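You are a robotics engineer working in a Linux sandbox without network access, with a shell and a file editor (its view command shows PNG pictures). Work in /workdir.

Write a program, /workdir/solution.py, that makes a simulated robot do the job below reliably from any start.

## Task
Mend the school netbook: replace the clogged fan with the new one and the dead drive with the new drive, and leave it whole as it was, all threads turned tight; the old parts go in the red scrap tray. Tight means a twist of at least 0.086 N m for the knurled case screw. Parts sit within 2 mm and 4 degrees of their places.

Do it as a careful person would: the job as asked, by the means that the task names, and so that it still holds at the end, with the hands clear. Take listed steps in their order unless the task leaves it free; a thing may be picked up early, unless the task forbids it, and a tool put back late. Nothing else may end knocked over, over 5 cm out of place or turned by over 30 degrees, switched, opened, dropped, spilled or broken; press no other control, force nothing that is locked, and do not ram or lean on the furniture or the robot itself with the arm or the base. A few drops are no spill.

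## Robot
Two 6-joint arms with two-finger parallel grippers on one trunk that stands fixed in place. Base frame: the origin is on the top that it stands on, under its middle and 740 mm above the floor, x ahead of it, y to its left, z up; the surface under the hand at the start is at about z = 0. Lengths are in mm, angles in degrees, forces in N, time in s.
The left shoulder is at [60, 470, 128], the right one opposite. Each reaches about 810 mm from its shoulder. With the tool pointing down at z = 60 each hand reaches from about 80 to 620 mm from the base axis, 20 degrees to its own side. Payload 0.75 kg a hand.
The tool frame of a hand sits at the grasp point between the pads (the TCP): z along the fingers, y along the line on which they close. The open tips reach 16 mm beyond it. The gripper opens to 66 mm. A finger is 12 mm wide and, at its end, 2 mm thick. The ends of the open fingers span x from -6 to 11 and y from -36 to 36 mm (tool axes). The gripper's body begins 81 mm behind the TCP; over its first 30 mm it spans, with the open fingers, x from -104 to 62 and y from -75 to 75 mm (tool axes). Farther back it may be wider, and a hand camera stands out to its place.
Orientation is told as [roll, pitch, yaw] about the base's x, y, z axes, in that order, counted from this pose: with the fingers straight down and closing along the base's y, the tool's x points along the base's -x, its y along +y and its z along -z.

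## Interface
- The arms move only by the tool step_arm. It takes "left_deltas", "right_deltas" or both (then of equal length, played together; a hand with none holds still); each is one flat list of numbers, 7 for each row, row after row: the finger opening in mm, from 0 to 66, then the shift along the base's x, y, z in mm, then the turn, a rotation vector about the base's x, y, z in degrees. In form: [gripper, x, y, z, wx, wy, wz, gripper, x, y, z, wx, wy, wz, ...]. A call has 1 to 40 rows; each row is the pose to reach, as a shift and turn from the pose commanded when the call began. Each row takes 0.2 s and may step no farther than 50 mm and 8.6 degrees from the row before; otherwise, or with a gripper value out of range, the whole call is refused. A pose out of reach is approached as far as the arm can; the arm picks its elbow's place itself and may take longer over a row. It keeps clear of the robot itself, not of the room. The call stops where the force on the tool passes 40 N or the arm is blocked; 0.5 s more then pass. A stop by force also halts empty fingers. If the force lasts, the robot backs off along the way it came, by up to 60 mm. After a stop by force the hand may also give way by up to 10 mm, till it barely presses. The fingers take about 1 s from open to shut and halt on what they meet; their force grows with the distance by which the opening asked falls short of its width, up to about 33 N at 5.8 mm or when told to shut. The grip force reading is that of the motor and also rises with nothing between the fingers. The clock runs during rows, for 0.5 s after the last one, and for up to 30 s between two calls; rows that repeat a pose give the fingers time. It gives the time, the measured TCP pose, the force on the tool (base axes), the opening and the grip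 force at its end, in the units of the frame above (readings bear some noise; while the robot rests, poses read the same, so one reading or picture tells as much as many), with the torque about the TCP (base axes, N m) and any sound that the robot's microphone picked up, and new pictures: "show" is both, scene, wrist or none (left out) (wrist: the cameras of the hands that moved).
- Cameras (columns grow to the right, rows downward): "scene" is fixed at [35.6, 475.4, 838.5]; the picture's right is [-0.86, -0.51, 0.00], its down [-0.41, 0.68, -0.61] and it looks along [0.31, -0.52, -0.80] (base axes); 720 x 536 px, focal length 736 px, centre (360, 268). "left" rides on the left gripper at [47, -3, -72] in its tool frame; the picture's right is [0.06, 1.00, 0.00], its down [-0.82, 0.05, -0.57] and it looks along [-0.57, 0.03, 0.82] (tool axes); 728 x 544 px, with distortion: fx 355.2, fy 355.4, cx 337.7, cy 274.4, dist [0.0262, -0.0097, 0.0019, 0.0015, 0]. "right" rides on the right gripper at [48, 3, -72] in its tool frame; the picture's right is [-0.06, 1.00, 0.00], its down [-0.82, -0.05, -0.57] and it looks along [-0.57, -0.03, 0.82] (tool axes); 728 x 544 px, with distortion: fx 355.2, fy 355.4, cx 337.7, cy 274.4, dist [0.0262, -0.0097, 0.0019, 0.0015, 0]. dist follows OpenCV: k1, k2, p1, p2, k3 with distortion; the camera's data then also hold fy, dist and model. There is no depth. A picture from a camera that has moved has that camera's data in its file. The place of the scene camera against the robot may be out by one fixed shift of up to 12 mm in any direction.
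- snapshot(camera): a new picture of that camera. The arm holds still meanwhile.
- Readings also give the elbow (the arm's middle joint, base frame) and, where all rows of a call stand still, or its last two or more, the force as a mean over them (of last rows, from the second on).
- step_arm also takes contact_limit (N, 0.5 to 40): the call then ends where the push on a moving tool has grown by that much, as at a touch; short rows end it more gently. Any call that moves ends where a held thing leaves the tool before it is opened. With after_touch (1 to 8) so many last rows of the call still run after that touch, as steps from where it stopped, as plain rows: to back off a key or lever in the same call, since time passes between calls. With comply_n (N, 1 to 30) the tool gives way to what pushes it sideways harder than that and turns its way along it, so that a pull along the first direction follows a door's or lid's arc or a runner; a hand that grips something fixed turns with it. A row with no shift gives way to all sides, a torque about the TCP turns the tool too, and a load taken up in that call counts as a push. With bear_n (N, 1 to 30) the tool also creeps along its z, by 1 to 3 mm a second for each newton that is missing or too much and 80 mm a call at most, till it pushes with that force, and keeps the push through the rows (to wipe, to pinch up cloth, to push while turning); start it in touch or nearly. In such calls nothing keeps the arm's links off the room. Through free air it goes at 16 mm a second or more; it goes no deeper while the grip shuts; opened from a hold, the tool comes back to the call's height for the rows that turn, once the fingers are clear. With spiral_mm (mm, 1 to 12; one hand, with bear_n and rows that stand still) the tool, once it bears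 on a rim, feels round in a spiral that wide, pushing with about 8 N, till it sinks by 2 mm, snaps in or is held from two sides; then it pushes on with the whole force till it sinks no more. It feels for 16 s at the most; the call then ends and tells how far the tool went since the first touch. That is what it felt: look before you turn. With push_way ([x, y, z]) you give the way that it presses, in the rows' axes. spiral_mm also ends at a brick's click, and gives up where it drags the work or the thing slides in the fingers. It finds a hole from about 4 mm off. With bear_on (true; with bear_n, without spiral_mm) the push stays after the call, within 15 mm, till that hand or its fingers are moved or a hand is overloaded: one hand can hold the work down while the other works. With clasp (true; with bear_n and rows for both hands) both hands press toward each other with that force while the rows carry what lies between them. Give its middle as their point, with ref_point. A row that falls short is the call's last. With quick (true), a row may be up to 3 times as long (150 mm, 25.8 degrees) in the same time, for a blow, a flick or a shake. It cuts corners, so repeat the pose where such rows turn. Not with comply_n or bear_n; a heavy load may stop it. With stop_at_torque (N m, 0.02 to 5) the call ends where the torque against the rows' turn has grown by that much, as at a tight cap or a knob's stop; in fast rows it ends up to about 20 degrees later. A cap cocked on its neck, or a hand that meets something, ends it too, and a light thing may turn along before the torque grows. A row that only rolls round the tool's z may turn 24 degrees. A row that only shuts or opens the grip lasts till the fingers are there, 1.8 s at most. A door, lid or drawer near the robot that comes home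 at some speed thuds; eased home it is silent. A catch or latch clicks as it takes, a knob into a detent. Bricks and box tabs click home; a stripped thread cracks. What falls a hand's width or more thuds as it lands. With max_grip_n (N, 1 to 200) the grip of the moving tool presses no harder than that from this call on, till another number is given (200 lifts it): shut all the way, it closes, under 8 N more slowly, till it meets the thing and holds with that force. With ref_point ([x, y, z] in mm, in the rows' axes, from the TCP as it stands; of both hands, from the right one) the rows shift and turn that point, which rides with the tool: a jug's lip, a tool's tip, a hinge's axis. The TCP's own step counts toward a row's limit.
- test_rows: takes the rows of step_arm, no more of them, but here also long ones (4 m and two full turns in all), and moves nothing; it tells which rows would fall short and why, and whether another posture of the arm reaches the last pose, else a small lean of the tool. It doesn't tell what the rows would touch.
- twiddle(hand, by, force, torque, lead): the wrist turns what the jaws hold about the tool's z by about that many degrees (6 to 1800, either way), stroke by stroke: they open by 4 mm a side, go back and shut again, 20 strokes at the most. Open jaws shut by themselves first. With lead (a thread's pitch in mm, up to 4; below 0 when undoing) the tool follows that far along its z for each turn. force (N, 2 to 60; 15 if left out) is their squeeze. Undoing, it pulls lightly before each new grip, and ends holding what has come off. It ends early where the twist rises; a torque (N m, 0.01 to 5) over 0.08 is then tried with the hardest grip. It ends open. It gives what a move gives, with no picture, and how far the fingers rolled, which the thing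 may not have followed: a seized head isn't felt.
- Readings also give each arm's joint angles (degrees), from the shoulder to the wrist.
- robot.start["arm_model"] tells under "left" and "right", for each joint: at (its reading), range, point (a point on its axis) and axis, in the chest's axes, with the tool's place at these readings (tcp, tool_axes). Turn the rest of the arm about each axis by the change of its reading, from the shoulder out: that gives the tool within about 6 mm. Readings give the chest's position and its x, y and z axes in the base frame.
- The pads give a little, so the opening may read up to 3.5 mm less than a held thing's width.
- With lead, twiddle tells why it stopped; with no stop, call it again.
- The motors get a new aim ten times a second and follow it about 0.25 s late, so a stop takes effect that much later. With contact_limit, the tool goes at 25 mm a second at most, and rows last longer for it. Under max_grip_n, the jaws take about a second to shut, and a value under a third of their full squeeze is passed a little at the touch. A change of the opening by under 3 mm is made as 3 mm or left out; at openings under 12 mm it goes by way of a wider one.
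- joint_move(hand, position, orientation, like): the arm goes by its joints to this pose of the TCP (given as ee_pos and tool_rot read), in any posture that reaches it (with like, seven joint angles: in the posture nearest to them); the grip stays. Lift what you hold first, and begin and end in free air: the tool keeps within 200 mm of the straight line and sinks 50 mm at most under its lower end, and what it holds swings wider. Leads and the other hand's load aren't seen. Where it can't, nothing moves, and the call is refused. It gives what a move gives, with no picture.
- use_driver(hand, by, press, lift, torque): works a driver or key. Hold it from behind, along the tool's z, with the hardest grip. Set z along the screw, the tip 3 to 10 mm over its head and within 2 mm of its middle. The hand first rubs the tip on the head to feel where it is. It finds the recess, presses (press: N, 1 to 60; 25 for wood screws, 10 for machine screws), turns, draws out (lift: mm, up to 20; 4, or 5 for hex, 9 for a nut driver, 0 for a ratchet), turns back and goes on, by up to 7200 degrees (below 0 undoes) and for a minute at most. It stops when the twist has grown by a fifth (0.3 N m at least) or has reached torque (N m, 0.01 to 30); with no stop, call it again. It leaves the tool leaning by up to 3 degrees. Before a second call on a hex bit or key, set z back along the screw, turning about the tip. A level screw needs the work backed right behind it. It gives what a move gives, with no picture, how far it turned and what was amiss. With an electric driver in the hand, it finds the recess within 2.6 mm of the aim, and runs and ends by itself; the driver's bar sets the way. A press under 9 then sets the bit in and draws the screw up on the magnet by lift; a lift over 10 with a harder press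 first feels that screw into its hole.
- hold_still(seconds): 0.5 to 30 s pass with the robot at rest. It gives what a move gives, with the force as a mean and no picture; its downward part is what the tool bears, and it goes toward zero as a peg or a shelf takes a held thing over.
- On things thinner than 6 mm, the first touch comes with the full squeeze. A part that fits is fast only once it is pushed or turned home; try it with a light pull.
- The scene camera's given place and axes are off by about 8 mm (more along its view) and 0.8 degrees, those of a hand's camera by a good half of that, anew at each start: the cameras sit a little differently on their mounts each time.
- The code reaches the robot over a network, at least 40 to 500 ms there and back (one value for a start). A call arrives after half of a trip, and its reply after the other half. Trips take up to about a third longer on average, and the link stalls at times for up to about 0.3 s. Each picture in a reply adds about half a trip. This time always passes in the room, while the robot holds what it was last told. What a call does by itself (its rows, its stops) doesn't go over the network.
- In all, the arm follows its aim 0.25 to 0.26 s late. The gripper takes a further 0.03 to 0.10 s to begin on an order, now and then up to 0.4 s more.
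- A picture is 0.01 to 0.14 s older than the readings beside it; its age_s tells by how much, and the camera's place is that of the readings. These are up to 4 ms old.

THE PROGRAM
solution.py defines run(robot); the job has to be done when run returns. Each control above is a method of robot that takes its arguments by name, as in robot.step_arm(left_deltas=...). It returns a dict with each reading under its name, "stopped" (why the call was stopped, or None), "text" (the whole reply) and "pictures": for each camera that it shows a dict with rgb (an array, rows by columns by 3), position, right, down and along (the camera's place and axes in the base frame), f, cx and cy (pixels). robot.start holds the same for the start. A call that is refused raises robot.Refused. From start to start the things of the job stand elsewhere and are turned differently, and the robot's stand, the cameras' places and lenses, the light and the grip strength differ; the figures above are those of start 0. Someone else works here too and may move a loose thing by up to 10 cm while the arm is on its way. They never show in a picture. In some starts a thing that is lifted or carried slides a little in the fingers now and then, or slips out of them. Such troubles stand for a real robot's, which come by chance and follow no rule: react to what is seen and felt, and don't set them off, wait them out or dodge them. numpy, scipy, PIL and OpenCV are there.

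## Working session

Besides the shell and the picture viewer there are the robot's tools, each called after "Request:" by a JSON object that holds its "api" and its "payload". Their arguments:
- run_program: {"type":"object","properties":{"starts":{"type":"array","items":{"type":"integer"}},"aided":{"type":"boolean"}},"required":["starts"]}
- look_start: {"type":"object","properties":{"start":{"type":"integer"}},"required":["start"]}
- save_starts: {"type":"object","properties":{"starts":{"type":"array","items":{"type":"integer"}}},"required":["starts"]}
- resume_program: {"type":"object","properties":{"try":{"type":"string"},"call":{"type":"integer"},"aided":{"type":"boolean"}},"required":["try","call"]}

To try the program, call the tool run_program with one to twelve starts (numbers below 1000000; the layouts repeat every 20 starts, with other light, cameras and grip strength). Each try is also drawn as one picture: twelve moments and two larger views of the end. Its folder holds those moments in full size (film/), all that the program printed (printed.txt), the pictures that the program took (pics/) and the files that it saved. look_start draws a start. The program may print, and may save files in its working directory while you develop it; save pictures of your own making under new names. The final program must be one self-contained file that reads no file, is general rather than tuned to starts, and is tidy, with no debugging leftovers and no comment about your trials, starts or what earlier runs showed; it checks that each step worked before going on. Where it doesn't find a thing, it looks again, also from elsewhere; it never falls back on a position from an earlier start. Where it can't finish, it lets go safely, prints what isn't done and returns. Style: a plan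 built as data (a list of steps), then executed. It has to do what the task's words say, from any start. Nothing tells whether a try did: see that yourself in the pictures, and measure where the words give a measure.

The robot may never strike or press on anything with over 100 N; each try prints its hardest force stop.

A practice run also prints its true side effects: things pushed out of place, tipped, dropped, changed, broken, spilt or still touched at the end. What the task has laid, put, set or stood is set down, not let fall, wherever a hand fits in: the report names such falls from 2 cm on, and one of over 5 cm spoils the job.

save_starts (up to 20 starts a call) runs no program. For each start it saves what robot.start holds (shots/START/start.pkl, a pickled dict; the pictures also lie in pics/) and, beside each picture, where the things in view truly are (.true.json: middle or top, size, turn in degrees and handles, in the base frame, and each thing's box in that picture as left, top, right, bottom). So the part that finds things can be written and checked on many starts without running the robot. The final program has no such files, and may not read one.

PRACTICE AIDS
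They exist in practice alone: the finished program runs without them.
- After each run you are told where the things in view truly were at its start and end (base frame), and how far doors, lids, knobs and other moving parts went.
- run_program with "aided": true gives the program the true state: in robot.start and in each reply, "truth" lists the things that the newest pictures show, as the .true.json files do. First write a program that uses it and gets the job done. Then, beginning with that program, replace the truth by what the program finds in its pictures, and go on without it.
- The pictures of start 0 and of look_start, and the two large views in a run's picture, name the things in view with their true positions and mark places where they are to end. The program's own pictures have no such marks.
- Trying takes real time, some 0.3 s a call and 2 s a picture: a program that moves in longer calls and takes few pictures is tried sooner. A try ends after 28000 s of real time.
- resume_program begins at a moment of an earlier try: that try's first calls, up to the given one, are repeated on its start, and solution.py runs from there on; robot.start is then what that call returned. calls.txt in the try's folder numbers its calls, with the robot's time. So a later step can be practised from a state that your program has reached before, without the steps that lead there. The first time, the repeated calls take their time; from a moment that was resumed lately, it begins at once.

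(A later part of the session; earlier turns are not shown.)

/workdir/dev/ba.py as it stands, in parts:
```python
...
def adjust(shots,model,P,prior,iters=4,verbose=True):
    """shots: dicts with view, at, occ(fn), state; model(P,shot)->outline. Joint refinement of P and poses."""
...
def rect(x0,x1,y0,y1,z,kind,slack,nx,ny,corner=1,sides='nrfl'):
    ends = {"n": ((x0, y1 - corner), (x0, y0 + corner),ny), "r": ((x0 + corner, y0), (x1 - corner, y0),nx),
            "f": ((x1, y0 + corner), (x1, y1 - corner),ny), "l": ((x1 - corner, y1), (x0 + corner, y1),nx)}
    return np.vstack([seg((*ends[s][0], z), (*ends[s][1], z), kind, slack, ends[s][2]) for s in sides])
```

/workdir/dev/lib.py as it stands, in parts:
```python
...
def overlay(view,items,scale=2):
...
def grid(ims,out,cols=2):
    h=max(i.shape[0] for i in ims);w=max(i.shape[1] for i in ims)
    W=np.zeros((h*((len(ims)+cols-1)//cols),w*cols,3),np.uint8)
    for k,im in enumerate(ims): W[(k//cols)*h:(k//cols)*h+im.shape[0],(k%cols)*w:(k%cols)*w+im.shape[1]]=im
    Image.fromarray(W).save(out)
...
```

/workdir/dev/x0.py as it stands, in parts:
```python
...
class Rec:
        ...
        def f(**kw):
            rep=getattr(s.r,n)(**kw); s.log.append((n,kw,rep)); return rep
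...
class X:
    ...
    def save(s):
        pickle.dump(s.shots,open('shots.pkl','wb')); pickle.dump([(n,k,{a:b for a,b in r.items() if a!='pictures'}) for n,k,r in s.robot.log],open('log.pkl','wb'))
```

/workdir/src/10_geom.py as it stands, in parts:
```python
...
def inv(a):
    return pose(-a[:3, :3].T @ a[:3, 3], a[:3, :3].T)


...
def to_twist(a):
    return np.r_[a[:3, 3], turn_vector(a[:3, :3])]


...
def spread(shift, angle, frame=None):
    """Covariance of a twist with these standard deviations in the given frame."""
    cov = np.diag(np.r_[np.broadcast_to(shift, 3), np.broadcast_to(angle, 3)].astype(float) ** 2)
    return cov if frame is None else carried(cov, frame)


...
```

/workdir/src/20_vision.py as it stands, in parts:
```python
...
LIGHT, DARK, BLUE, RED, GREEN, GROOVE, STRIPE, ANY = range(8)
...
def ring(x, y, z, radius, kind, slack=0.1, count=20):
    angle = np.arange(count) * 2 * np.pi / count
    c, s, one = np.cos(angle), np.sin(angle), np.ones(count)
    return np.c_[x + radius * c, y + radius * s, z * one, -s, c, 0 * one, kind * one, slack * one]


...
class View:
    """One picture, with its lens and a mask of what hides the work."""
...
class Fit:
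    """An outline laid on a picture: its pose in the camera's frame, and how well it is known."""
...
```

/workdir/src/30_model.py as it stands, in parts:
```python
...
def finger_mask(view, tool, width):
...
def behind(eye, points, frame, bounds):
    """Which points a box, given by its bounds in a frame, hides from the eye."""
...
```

View /workdir/v/a.png

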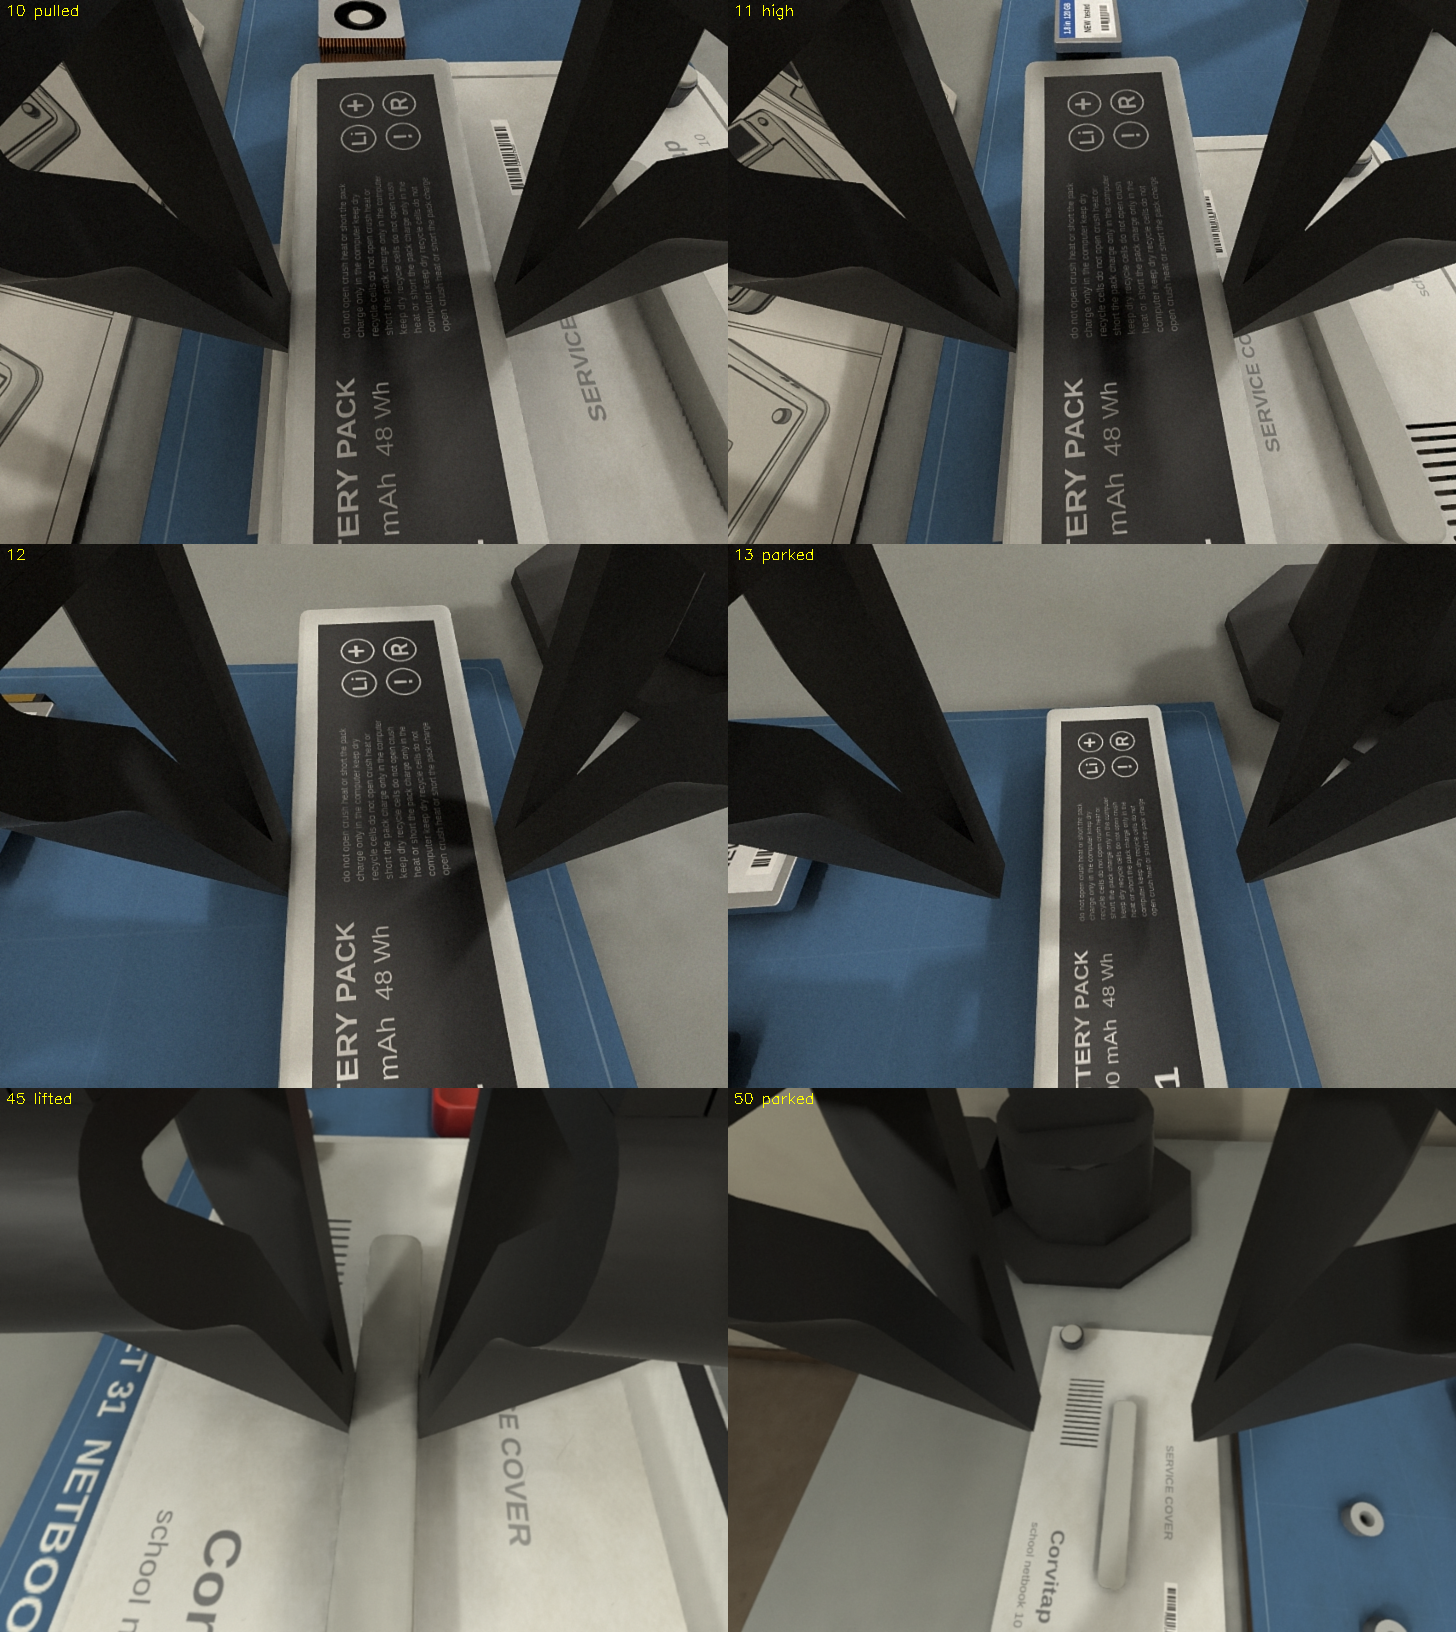

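```bash
cd /workdir && cat > dev/m4.py <<'E'
from ba import *
P=dict(wx0=-75,wx1=25,wy=88,wz=47,gx0=-88.5,gx1=41.5,gy=118.5,gz=47,hx=-68,hy=103,hr=2,ax0=46,ax1=90,ay=95,az=50,kx0=76,kx1=84,ky=65,kz=32,
 fx=-25,fy=45,fr=15.2,fr2=7.4,fz=46,fx0=25,fy0=24,fy1=68,dx=27,dy0=-72,dy1=0,dz=44,lx0=-48.5,lx1=-1.5,lxm=-14.5,ly0=-66,ly1=-6,ox=100,oy=133,oz=49,ftx=78,fty=117,ftr=6,ftz=53,dcx=-25,cy0=-77,cy1=-73,cx=17,cz=41)
def model(P,s=None):
    p=type('p',(),P)
    return np.vstack([rect(p.wx0,p.wx1,-p.wy,p.wy,p.wz,DARK,.1,30,50,2),
     rect(p.gx0,p.gx1,-p.gy,p.gy,p.gz,GROOVE,.2,30,56,3),
     ring(p.hx,p.hy,p.wz,p.hr,DARK,.1,12),ring(p.hx,-p.hy,p.wz,p.hr,DARK,.1,12),
     rect(p.ax0,p.ax1,-p.ay,p.ay,p.az,DARK,.2,14,50,2),
     rect(p.kx0,p.kx1,-p.ky,p.ky,p.kz,DARK,.1,3,40,1),
     ring(p.fx,p.fy,p.fz,p.fr,DARK,.1),ring(p.fx,p.fy,p.fz,p.fr2,LIGHT,.3),rect(p.fx-p.fx0,p.fx+p.fx0,p.fy0,p.fy1,p.fz,LIGHT,.1,10,10,4,'nrf'),
     rect(p.dcx-p.dx,p.dcx+p.dx,p.dy0,p.dy1,p.dz,LIGHT,.2,14,18,3),rect(p.lxm,p.lx1,p.ly0,p.ly1,p.dz,DARK,.1,4,18),
     rect(p.lx0,p.lxm,p.ly0,p.ly1,p.dz,LIGHT,.1,10,18,1,'nrl'),
     rect(p.dcx-p.cx,p.dcx+p.cx,p.cy0,p.cy1,p.cz,LIGHT,.1,10,2,1),
     rect(-p.ox,p.ox,-p.oy,p.oy,p.oz,LIGHT,1,20,26,15),
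     ])
I=np.eye(4)
def occ(eye,pts):
    m=np.zeros(len(pts),bool)
    for b in([-97,-75.5,-130,130,12,46.5],[25.5,45.5,-130,130,12,46.5],[90.5,97,-130,130,12,49.5],[-97,97,95.5,130,12,46.5],[-97,97,-130,-95.5,12,46.5]): m|=behind(eye,pts,I,b)
    return m
if __name__=='__main__':
    shots=[]
    for st in (3,1):
        S=pickle.load(open(f'runs/010_start{st}/shots.pkl','rb'))
        for i in range(51,65):
            s=S[i]; v=View(s['pic']); v.hidden=finger_mask(v,inv(s['mount']),s['width'])
            g=inv(s['cam']); o=model(P); o=o[~occ(inv(g)[:3,3],o[:,:3])]
            F=Fit(v,o,g,spread(1.5,.6,inv(g)))
            shots.append(dict(st=st,i=i,view=v,at=F.at,occ=occ,share=F.share,cam=s['cam']))
    print(np.array([s['share'] for s in shots]))
    prior={n:1.5 for n in P}; prior.update(wz=.01,hx=.03,hy=.03,fz=.2,dz=.2,kz=.3,az=.5)
    adjust(shots,model,P,prior,6)
    print(np.array([s['fit'].share for s in shots]))
    for s in shots[::3]: print(to_twist(s['cam']@s['at']))
    grid([overlay(s['view'],[(s['o'],s['at'],s['fit'].agreeing)],1)[::-1,::-1] for s in (shots[3],shots[4],shots[9],shots[11])],'v/a.png')
E
python3 dev/m4.py
```

```text
[0.75 0.7  0.77 0.67 0.71 0.68 0.68 0.62 0.53 0.55 0.62 0.55 0.64 0.58 0.78 0.68 0.69 0.66 0.65 0.68 0.73 0.6  0.46 0.6  0.58 0.54 0.62 0.68]
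0 med 0.411 step 2.24
1 med 0.157 step 0.88
2 med 0.126 step 0.08
3 med 0.122 step 0.45
4 med 0.122 step 0.18
5 med 0.122 step 0.07
wx0=-74.82(0.06) wx1=24.96(0.08) wy=87.83(0.05) wz=47.00(0.01) gx0=-87.87(0.08) gx1=40.98(0.09) gy=117.90(0.08) gz=47.90(0.07) hx=-68.00(0.03) hy=103.00(0.03) hr=1.79(0.03) ax0=46.23(0.09) ax1=90.02(0.13) ay=94.86(0.07) az=49.58(0.08) kx0=79.15(0.13) kx1=83.50(0.70) ky=65.40(0.79) kz=31.92(0.12) fx=-24.90(0.06) fy=44.98(0.05) fr=15.64(0.02) fr2=7.38(0.05) fz=45.61(0.06) fx0=25.18(0.03) fy0=23.91(0.05) fy1=68.00(1.50) dx=26.68(0.03) dy0=-70.53(0.06) dy1=0.85(0.05) dz=43.91(0.05) lx0=-48.01(0.06) lx1=-2.08(0.07) lxm=-14.90(0.07) ly0=-64.86(0.05) ly1=-4.84(0.04) ox=98.54(0.27) oy=131.76(0.32) oz=47.57(0.36) ftx=78.00(1.50) fty=117.00(1.50) ftr=6.00(1.50) ftz=53.00(1.50) dcx=-25.06(0.07) cy0=-76.54(0.06) cy1=-72.15(0.06) cx=17.17(0.05) cz=42.98(0.08)
[0.88 0.93 0.92 0.95 0.92 0.88 0.96 0.94 0.93 0.92 0.93 0.82 0.86 0.98 0.92 0.91 0.93 0.94 0.92 0.88 0.96 0.94 0.91 0.93 0.92 0.77 0.85 0.99]
[-0.6   0.34  0.55  0.09 -0.03  0.37]
[-0.38 -0.22  0.66 -0.01 -0.06  0.37]
[-0.06 -0.48  0.41  0.17 -0.15  0.43]
[-0.41 -0.62  0.51  0.01  0.02  0.31]
[ 0.17 -0.52 -0.25 -0.01 -0.19  0.35]
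[-0.09 -0.33  0.83 -0.07  0.12  0.25]
[-0.35 -0.05  0.36 -0.1  -0.09  0.19]
[-0.27 -0.19  0.84 -0.17  0.11  0.17]
[-0.48  0.18  0.55 -0.03 -0.04  0.16]
[-0.4   0.32  1.02  0.09  0.15  0.17]
```

View /workdir/v/a.png

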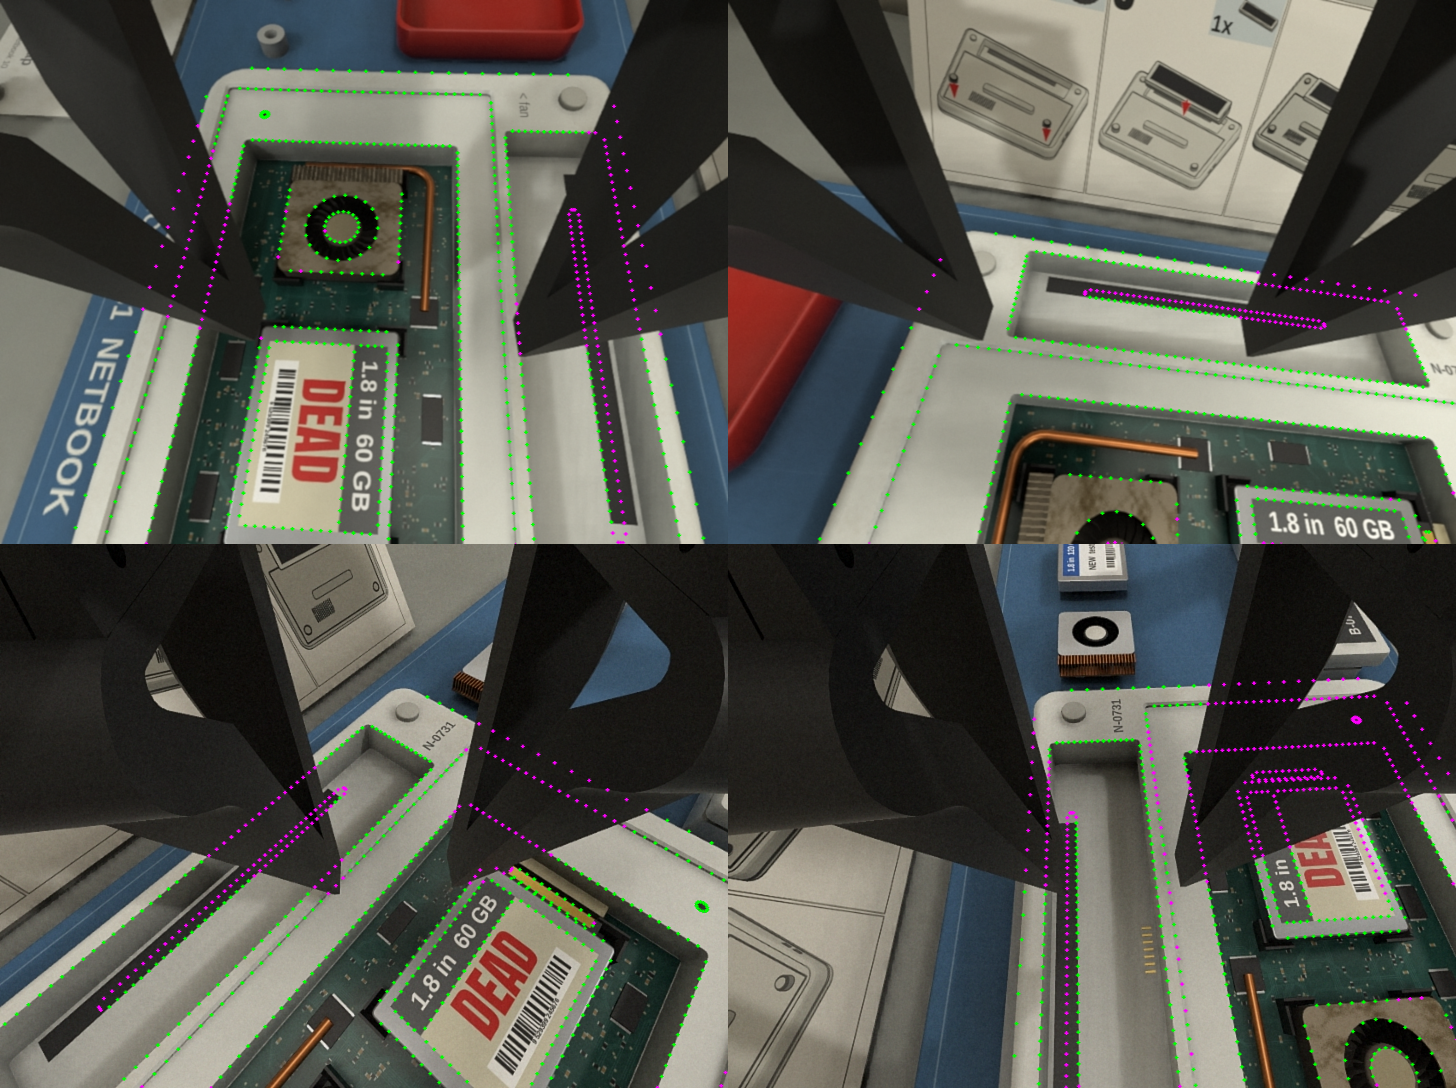

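```bash
cd /workdir
python3 - <<'E'
import pickle,numpy as np
L=pickle.load(open('runs/010_start1/log.pkl','rb'))
N=np.array([295,5,0]); last=None
for i,(n,k,r) in enumerate(L):
    tr=[(t['name'][:7],(np.array(t['centre'])-N).astype(int).tolist(),int(t['yaw']),t['tilt']) for t in r.get('truth',[]) if 'centre' in t and ('screw' in t['name'] or 'cover' in t['name'])]
    if i>len(L)-75 and i<len(L)-28 and tr!=last: print(i,n[:5],r.get('left_ee_pos'),r.get('left_width'),r.get('stopped'),r.get('heard'),tr)
    last=tr
E
head -5 runs/010_start1/calls.txt; ls runs/010_start1
```

```text
232 step_ [274.4, 15.8, 69.5] 15.1 None None [('service', [-24, 0, 55], -90, 0), ('knurled', [-69, 103, 56], 74, 0), ('knurled', [-69, -102, 56], 76, 0)]
233 step_ [275.3, 14.7, 71.1] 15.1 None None [('service', [-23, -1, 57], -90, 0), ('knurled', [-69, 103, 56], 70, 5), ('knurled', [-69, -103, 57], 67, 6)]
234 step_ [275.4, 14.7, 71.6] 15.1 None None [('service', [-23, -1, 58], -90, 0), ('knurled', [-69, 103, 56], 67, 5), ('knurled', [-69, -103, 57], 67, 6)]
235 step_ [275.3, 14.4, 74.3] 15.1 None None [('service', [-23, -1, 60], -90, 1), ('knurled', [-69, 103, 58], 67, 6), ('knurled', [-68, -103, 59], 67, 1)]
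236 step_ [276.8, 9.6, 82.7] 15.1 None None [('service', [-21, -7, 69], -90, 2), ('knurled', [-68, 96, 62], 64, 2), ('knurled', [-67, -109, 70], 68, 2)]
238 step_ [274.1, 14.3, 85.3] 15.1 None None [('service', [-24, -1, 71], -90, 0), ('knurled', [-70, 102, 68], 63, 0), ('knurled', [-70, -103, 69], 67, 0)]
240 snaps None None None None [('service', [-24, -1, 72], -90, 0), ('knurled', [-70, 102, 68], 63, 0), ('knurled', [-70, -103, 69], 67, 0)]
241 step_ [273.9, 263.2, 87.4] 15.1 None None [('service', [-22, 250, 74], -90, 0), ('knurled', [-68, 353, 71], 63, 0), ('knurled', [-68, 148, 72], 67, 0)]
243 step_ [74.9, 258.5, 71.4] 15.3 None None [('service', [-226, 240, 58], -91, 3), ('knurled', [-271, 344, 50], 63, 4), ('knurled', [-84, 148, 21], -82, 90)]
244 step_ [69.6, 259.2, 38.5] 15.1 None None [('service', [-231, 241, 25], -91, 9), ('knurled', [-278, 344, 38], 63, 9), ('knurled', [-84, 148, 21], -82, 90)]
245 snaps None None None None [('service', [-231, 242, 25], -91, 9), ('knurled', [-278, 344, 38], 63, 9), ('knurled', [-84, 148, 21], -82, 90)]
246 step_ [68.8, 263.4, 33.4] 15.1 None None [('service', [-232, 245, 21], -90, 7), ('knurled', [-279, 348, 29], 64, 7), ('knurled', [-84, 148, 21], -82, 90)]
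247 step_ [69.6, 263.6, 32.3] 15.1 None None [('service', [-231, 245, 19], -90, 6), ('knurled', [-279, 348, 27], 64, 6), ('knurled', [-84, 148, 21], -82, 90)]
252 step_ [70.0, 263.6, 32.3] 15.1 None None [('service', [-231, 245, 20], -90, 6), ('knurled', [-279, 348, 27], 64, 6), ('knurled', [-84, 148, 21], -82, 90)]
254 step_ [70.0, 263.6, 35.2] 15.1 None None [('service', [-231, 245, 22], -90, 5), ('knurled', [-279, 348, 28], 64, 5), ('knurled', [-84, 148, 21], -82, 90)]
255 step_ [70.0, 264.0, 32.6] 15.1 None None [('service', [-231, 245, 19], -90, 6), ('knurled', [-279, 348, 27], 64, 6), ('knurled', [-84, 148, 21], -82, 90)]
257 step_ [70.2, 264.0, 32.7] 15.1 None None [('service', [-231, 245, 20], -90, 6), ('knurled', [-279, 348, 27], 64, 6), ('knurled', [-84, 148, 21], -82, 90)]
258 step_ [68.9, 264.7, 33.5] 15.1 stopped in row 2 (left hand): the force on the tool passed its limit at 40 N (the readings are from after the stop); the commanded pose is now the measured one None [('service', [-231, 245, 21], -90, 5), ('knurled', [-279, 348, 27], 64, 6), ('knurled', [-84, 148, 21], -82, 90)]
259 step_ [70.9, 263.8, 22.6] 15.1 None None [('service', [-230, 245, 10], -91, 1), ('knurled', [-276, 348, 9], 64, 2), ('knurled', [-84, 148, 21], -82, 90)]
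260 step_ [71.1, 263.8, 22.6] 15.1 None None [('service', [-229, 245, 10], -91, 1), ('knurled', [-276, 348, 9], 64, 2), ('knurled', [-84, 148, 21], -82, 90)]
261 step_ [70.9, 263.8, 22.6] 15.1 None None [('service', [-229, 245, 10], -91, 1), ('knurled', [-276, 348, 10], 64, 2), ('knurled', [-84, 148, 21], -82, 90)]
262 step_ [70.7, 263.9, 22.7] 40.0 None None [('service', [-229, 240, 7], -85, 0), ('knurled', [-281, 343, 11], 30, 88), ('knurled', [-84, 148, 21], -82, 90)]
1 2.6 s step_arm
2 4.3 s step_arm
3 4.5 s snapshot
4 7.6 s step_arm
5 7.8 s snapshot
calls.txt
film
film.png
log.pkl
pics
printed.txt
shots.pkl
solution.py
```

```bash
cd /workdir && ls runs/010_start1/film; sed -n 238,247p runs/010_start1/calls.txt; python3 - <<'E'
import pickle,numpy as np
np.set_printoptions(precision=1,suppress=True,linewidth=150)
L=pickle.load(open('runs/010_start1/log.pkl','rb'))
print(np.reshape(L[243][1]['left_deltas'],(-1,7)))
print(L[243][2]['text'][:900])
E
```

```text
00_0s.png
01_24s.png
02_46s.png
03_74s.png
04_97s.png
05_123s.png
06_155s.png
07_196s.png
08_246s.png
09_325s.png
10_392s.png
11_462s.png
238 371.7 s step_arm
239 371.9 s snapshot
240 372.1 s snapshot
241 376.4 s step_arm
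242 376.6 s snapshot
243 380.3 s step_arm
244 381.7 s step_arm
245 381.9 s snapshot
246 383.0 s step_arm
247 384.1 s step_arm
[[   0.   -15.5   -1.2   -1.4    0.1   -0.2    0.2]
 [   0.   -30.2   -0.9   -3.2    0.1   -0.2    0.2]
 [   0.   -45.    -0.7   -5.1    0.2   -0.2    0.1]
 [   0.   -59.7   -0.5   -6.9    0.3   -0.2    0.1]
 [   0.   -74.4   -0.2   -8.7    0.3   -0.2    0.1]
 [   0.   -89.1    0.1  -10.5    0.4   -0.2    0.1]
 [   0.  -103.8    0.3  -12.2    0.5   -0.2    0.1]
 [   0.  -118.4    0.6  -14.     0.6   -0.2    0.2]
 [   0.  -133.     0.9  -15.7    0.6   -0.3    0.2]
 [   0.  -147.6    1.2  -17.4    0.7   -0.3    0.2]
 [   0.  -162.2    1.5  -19.1    0.8   -0.4    0.2]
 [   0.  -176.7    1.7  -20.7    0.8   -0.5    0.2]
 [   0.  -191.2    2.   -22.3    0.9   -0.5    0.2]
 [   0.  -205.7    2.2  -23.9    0.9   -0.6    0.2]
 [   0.  -205.7    2.2  -23.9    0.9   -0.6    0.2]]
t: 380.3
left_ee_pos: [74.9, 258.5, 71.4]
left_tool_rot: [-0.9, 8.8, 86.3]
left_ft_force: [6.4, -11.8, 2.9]
left_torque: [0.15, -0.11, -0.48]
left_width: 15.3
left_gripper_force: 33.0
left_joint angles: [85.7, -25.5, 0.0, 146.8, 0.5, 49.8, 171.7]
left_elbow: [54.1, 544.9, 424.9]
right_ee_pos: [231.1, -291.5, 172.0]
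right_tool_rot: [1.1, 4.8, 0.4]
right_ft_force: [0.9, -0.2, -0.6]
right_torque: [0.01, 0.02, 0.0]
right_width: 30.2
right_gripper_force: 0.0
right_joint angles: [42.9, -18.2, 0.0, 119.8, 4.1, 81.2, 41.8]
right_elbow: [33.2, -495.1, 431.8]
left joints allow a turn about the tool's z of: [350.0, 0.0]
chest position: [-0.1, 0.0, 128.0]
chest axes: [[1.0, 0.0, 0.0], [0.0, 1.0, 0.0], [0.0, 0.0, 1.0]]
```

```bash
cd /workdir && python3 - <<'E'
import pickle,numpy as np
L=pickle.load(open('runs/010_start1/log.pkl','rb'))
rows=np.reshape(L[243][1]['left_deltas'],(-1,7)).tolist()
open('solution.py','w').write('''
import numpy as np
ROWS=np.array(%r)
def show(r,tag):
    print(tag,r.get('left_ee_pos'),r.get('left_ft_force'),r.get('heard'),[(t['name'][:5],(np.array(t['centre'])-[295,5,0]).astype(int).tolist(),t['tilt']) for t in r.get('truth',[]) if 'centre' in t and ('screw' in t['name'] or 'cover' in t['name'])])
def run(robot):
    done=np.zeros(7)
    for a,b in((0,3),(3,6),(6,9),(9,12),(12,15)):
        r=robot.step_arm(left_deltas=(ROWS[a:b]-done).ravel().tolist(),show='scene'); done=ROWS[b-1]; show(r,b)
'''%rows)
E
```

```text
(no output)
```

Request:
{"api": "resume_program", "payload": {"try": "010_start1", "call": 242, "aided": true}}

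```text
start 1: the program ran to its end; ended at 384 s after 5 calls; force stops 0; side effects: nbk screw2 on the floor; nbk cover is still touched; picture: runs/011_start1/film.png
truly, at the start (base frame, mm): new fan middle [360.0, -195.0, 25.0], turned -90.0 degrees; new drive middle [360.0, -300.0, 24.0], turned -90.0 degrees; service cover middle [272.0, 5.0, 54.0], turned -90.0 degrees; knurled case screw middle [227.0, 108.0, 52.0], turned -90.0 degrees; knurled case screw middle [227.0, -98.0, 52.0], turned -90.0 degrees; long-life battery middle [357.0, 5.0, 47.0], turned -90.0 degrees; clogged fan middle [270.0, 55.0, 41.0], turned -90.0 degrees; scrap tray top [340.0, 265.0, 16.0], turned -90.0 degrees; red scrap tray middle [340.0, 265.0, 23.0], turned -90.0 degrees; school netbook middle [295.0, 5.0, 33.0], turned -90.0 degrees; blue work board middle [290.0, 5.0, 11.0], turned -90.0 degrees; netbook leaflet middle [562.0, -1.0, 133.0], turned -91.0 degrees
truly, at the end (base frame, mm): new fan middle [360.0, -195.0, 25.0], turned -90.0 degrees; new drive middle [360.0, -300.0, 24.0], turned -90.0 degrees; service cover middle [69.0, 245.0, 60.0], turned -92.0 degrees; knurled case screw middle [28.0, 345.0, 50.0], turned 62.0 degrees; long-life battery middle [205.0, -251.0, 27.0], turned -91.0 degrees; clogged fan middle [269.0, 55.0, 41.0], turned -90.0 degrees; dead drive middle [269.0, -33.0, 40.0], turned -90.0 degrees; scrap tray top [340.0, 265.0, 16.0], turned -90.0 degrees; red scrap tray middle [340.0, 265.0, 23.0], turned -90.0 degrees; school netbook middle [294.0, 5.0, 33.0], turned -90.0 degrees; blue work board middle [290.0, 5.0, 11.0], turned -90.0 degrees; netbook leaflet middle [562.0, -1.0, 133.0], turned -91.0 degrees
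3 [230.7, 262.7, 84.7] [5.7, -4.7, -1.8] None [('servi', [-66, 249, 71], 1), ('knurl', [-111, 147, 70], 1)]
6 [186.4, 265.2, 79.8] [5.4, -5.4, -0.1] None [('servi', [-111, 250, 67], 1), ('knurl', [-156, 148, 65], 1)]
9 [143.3, 266.7, 75.2] [3.1, -2.5, -2.1] None [('servi', [-154, 251, 62], 1), ('knurl', [-201, 354, 57], 1), ('knurl', [-199, 149, 60], 1)]
12 [105.4, 257.3, 76.7] [8.6, -12.0, 0.5] thud, thud, thud, thud [('servi', [-194, 240, 64], 4), ('knurl', [-237, 339, 53], 4)]
15 [74.7, 258.1, 73.3] [7.9, -12.6, 1.2] thud [('servi', [-226, 240, 60], 4), ('knurl', [-267, 340, 50], 3)]
```

```bash
cd /workdir && python3 - <<'E'
from PIL import Image
a=Image.open('runs/010_start3/film/02_'+[f for f in __import__('os').listdir('runs/010_start3/film') if f.startswith('02_')][0][3:]); b=Image.open('start0/pics/000_scene.png')
print(a.size,b.size)
W=Image.new('RGB',(a.size[0]+b.size[0],max(a.size[1],b.size[1]))); W.paste(a,(0,0)); W.paste(b,(a.size[0],0)); W.save('v/a.png')
E
```

```text
(640, 400) (720, 536)
```

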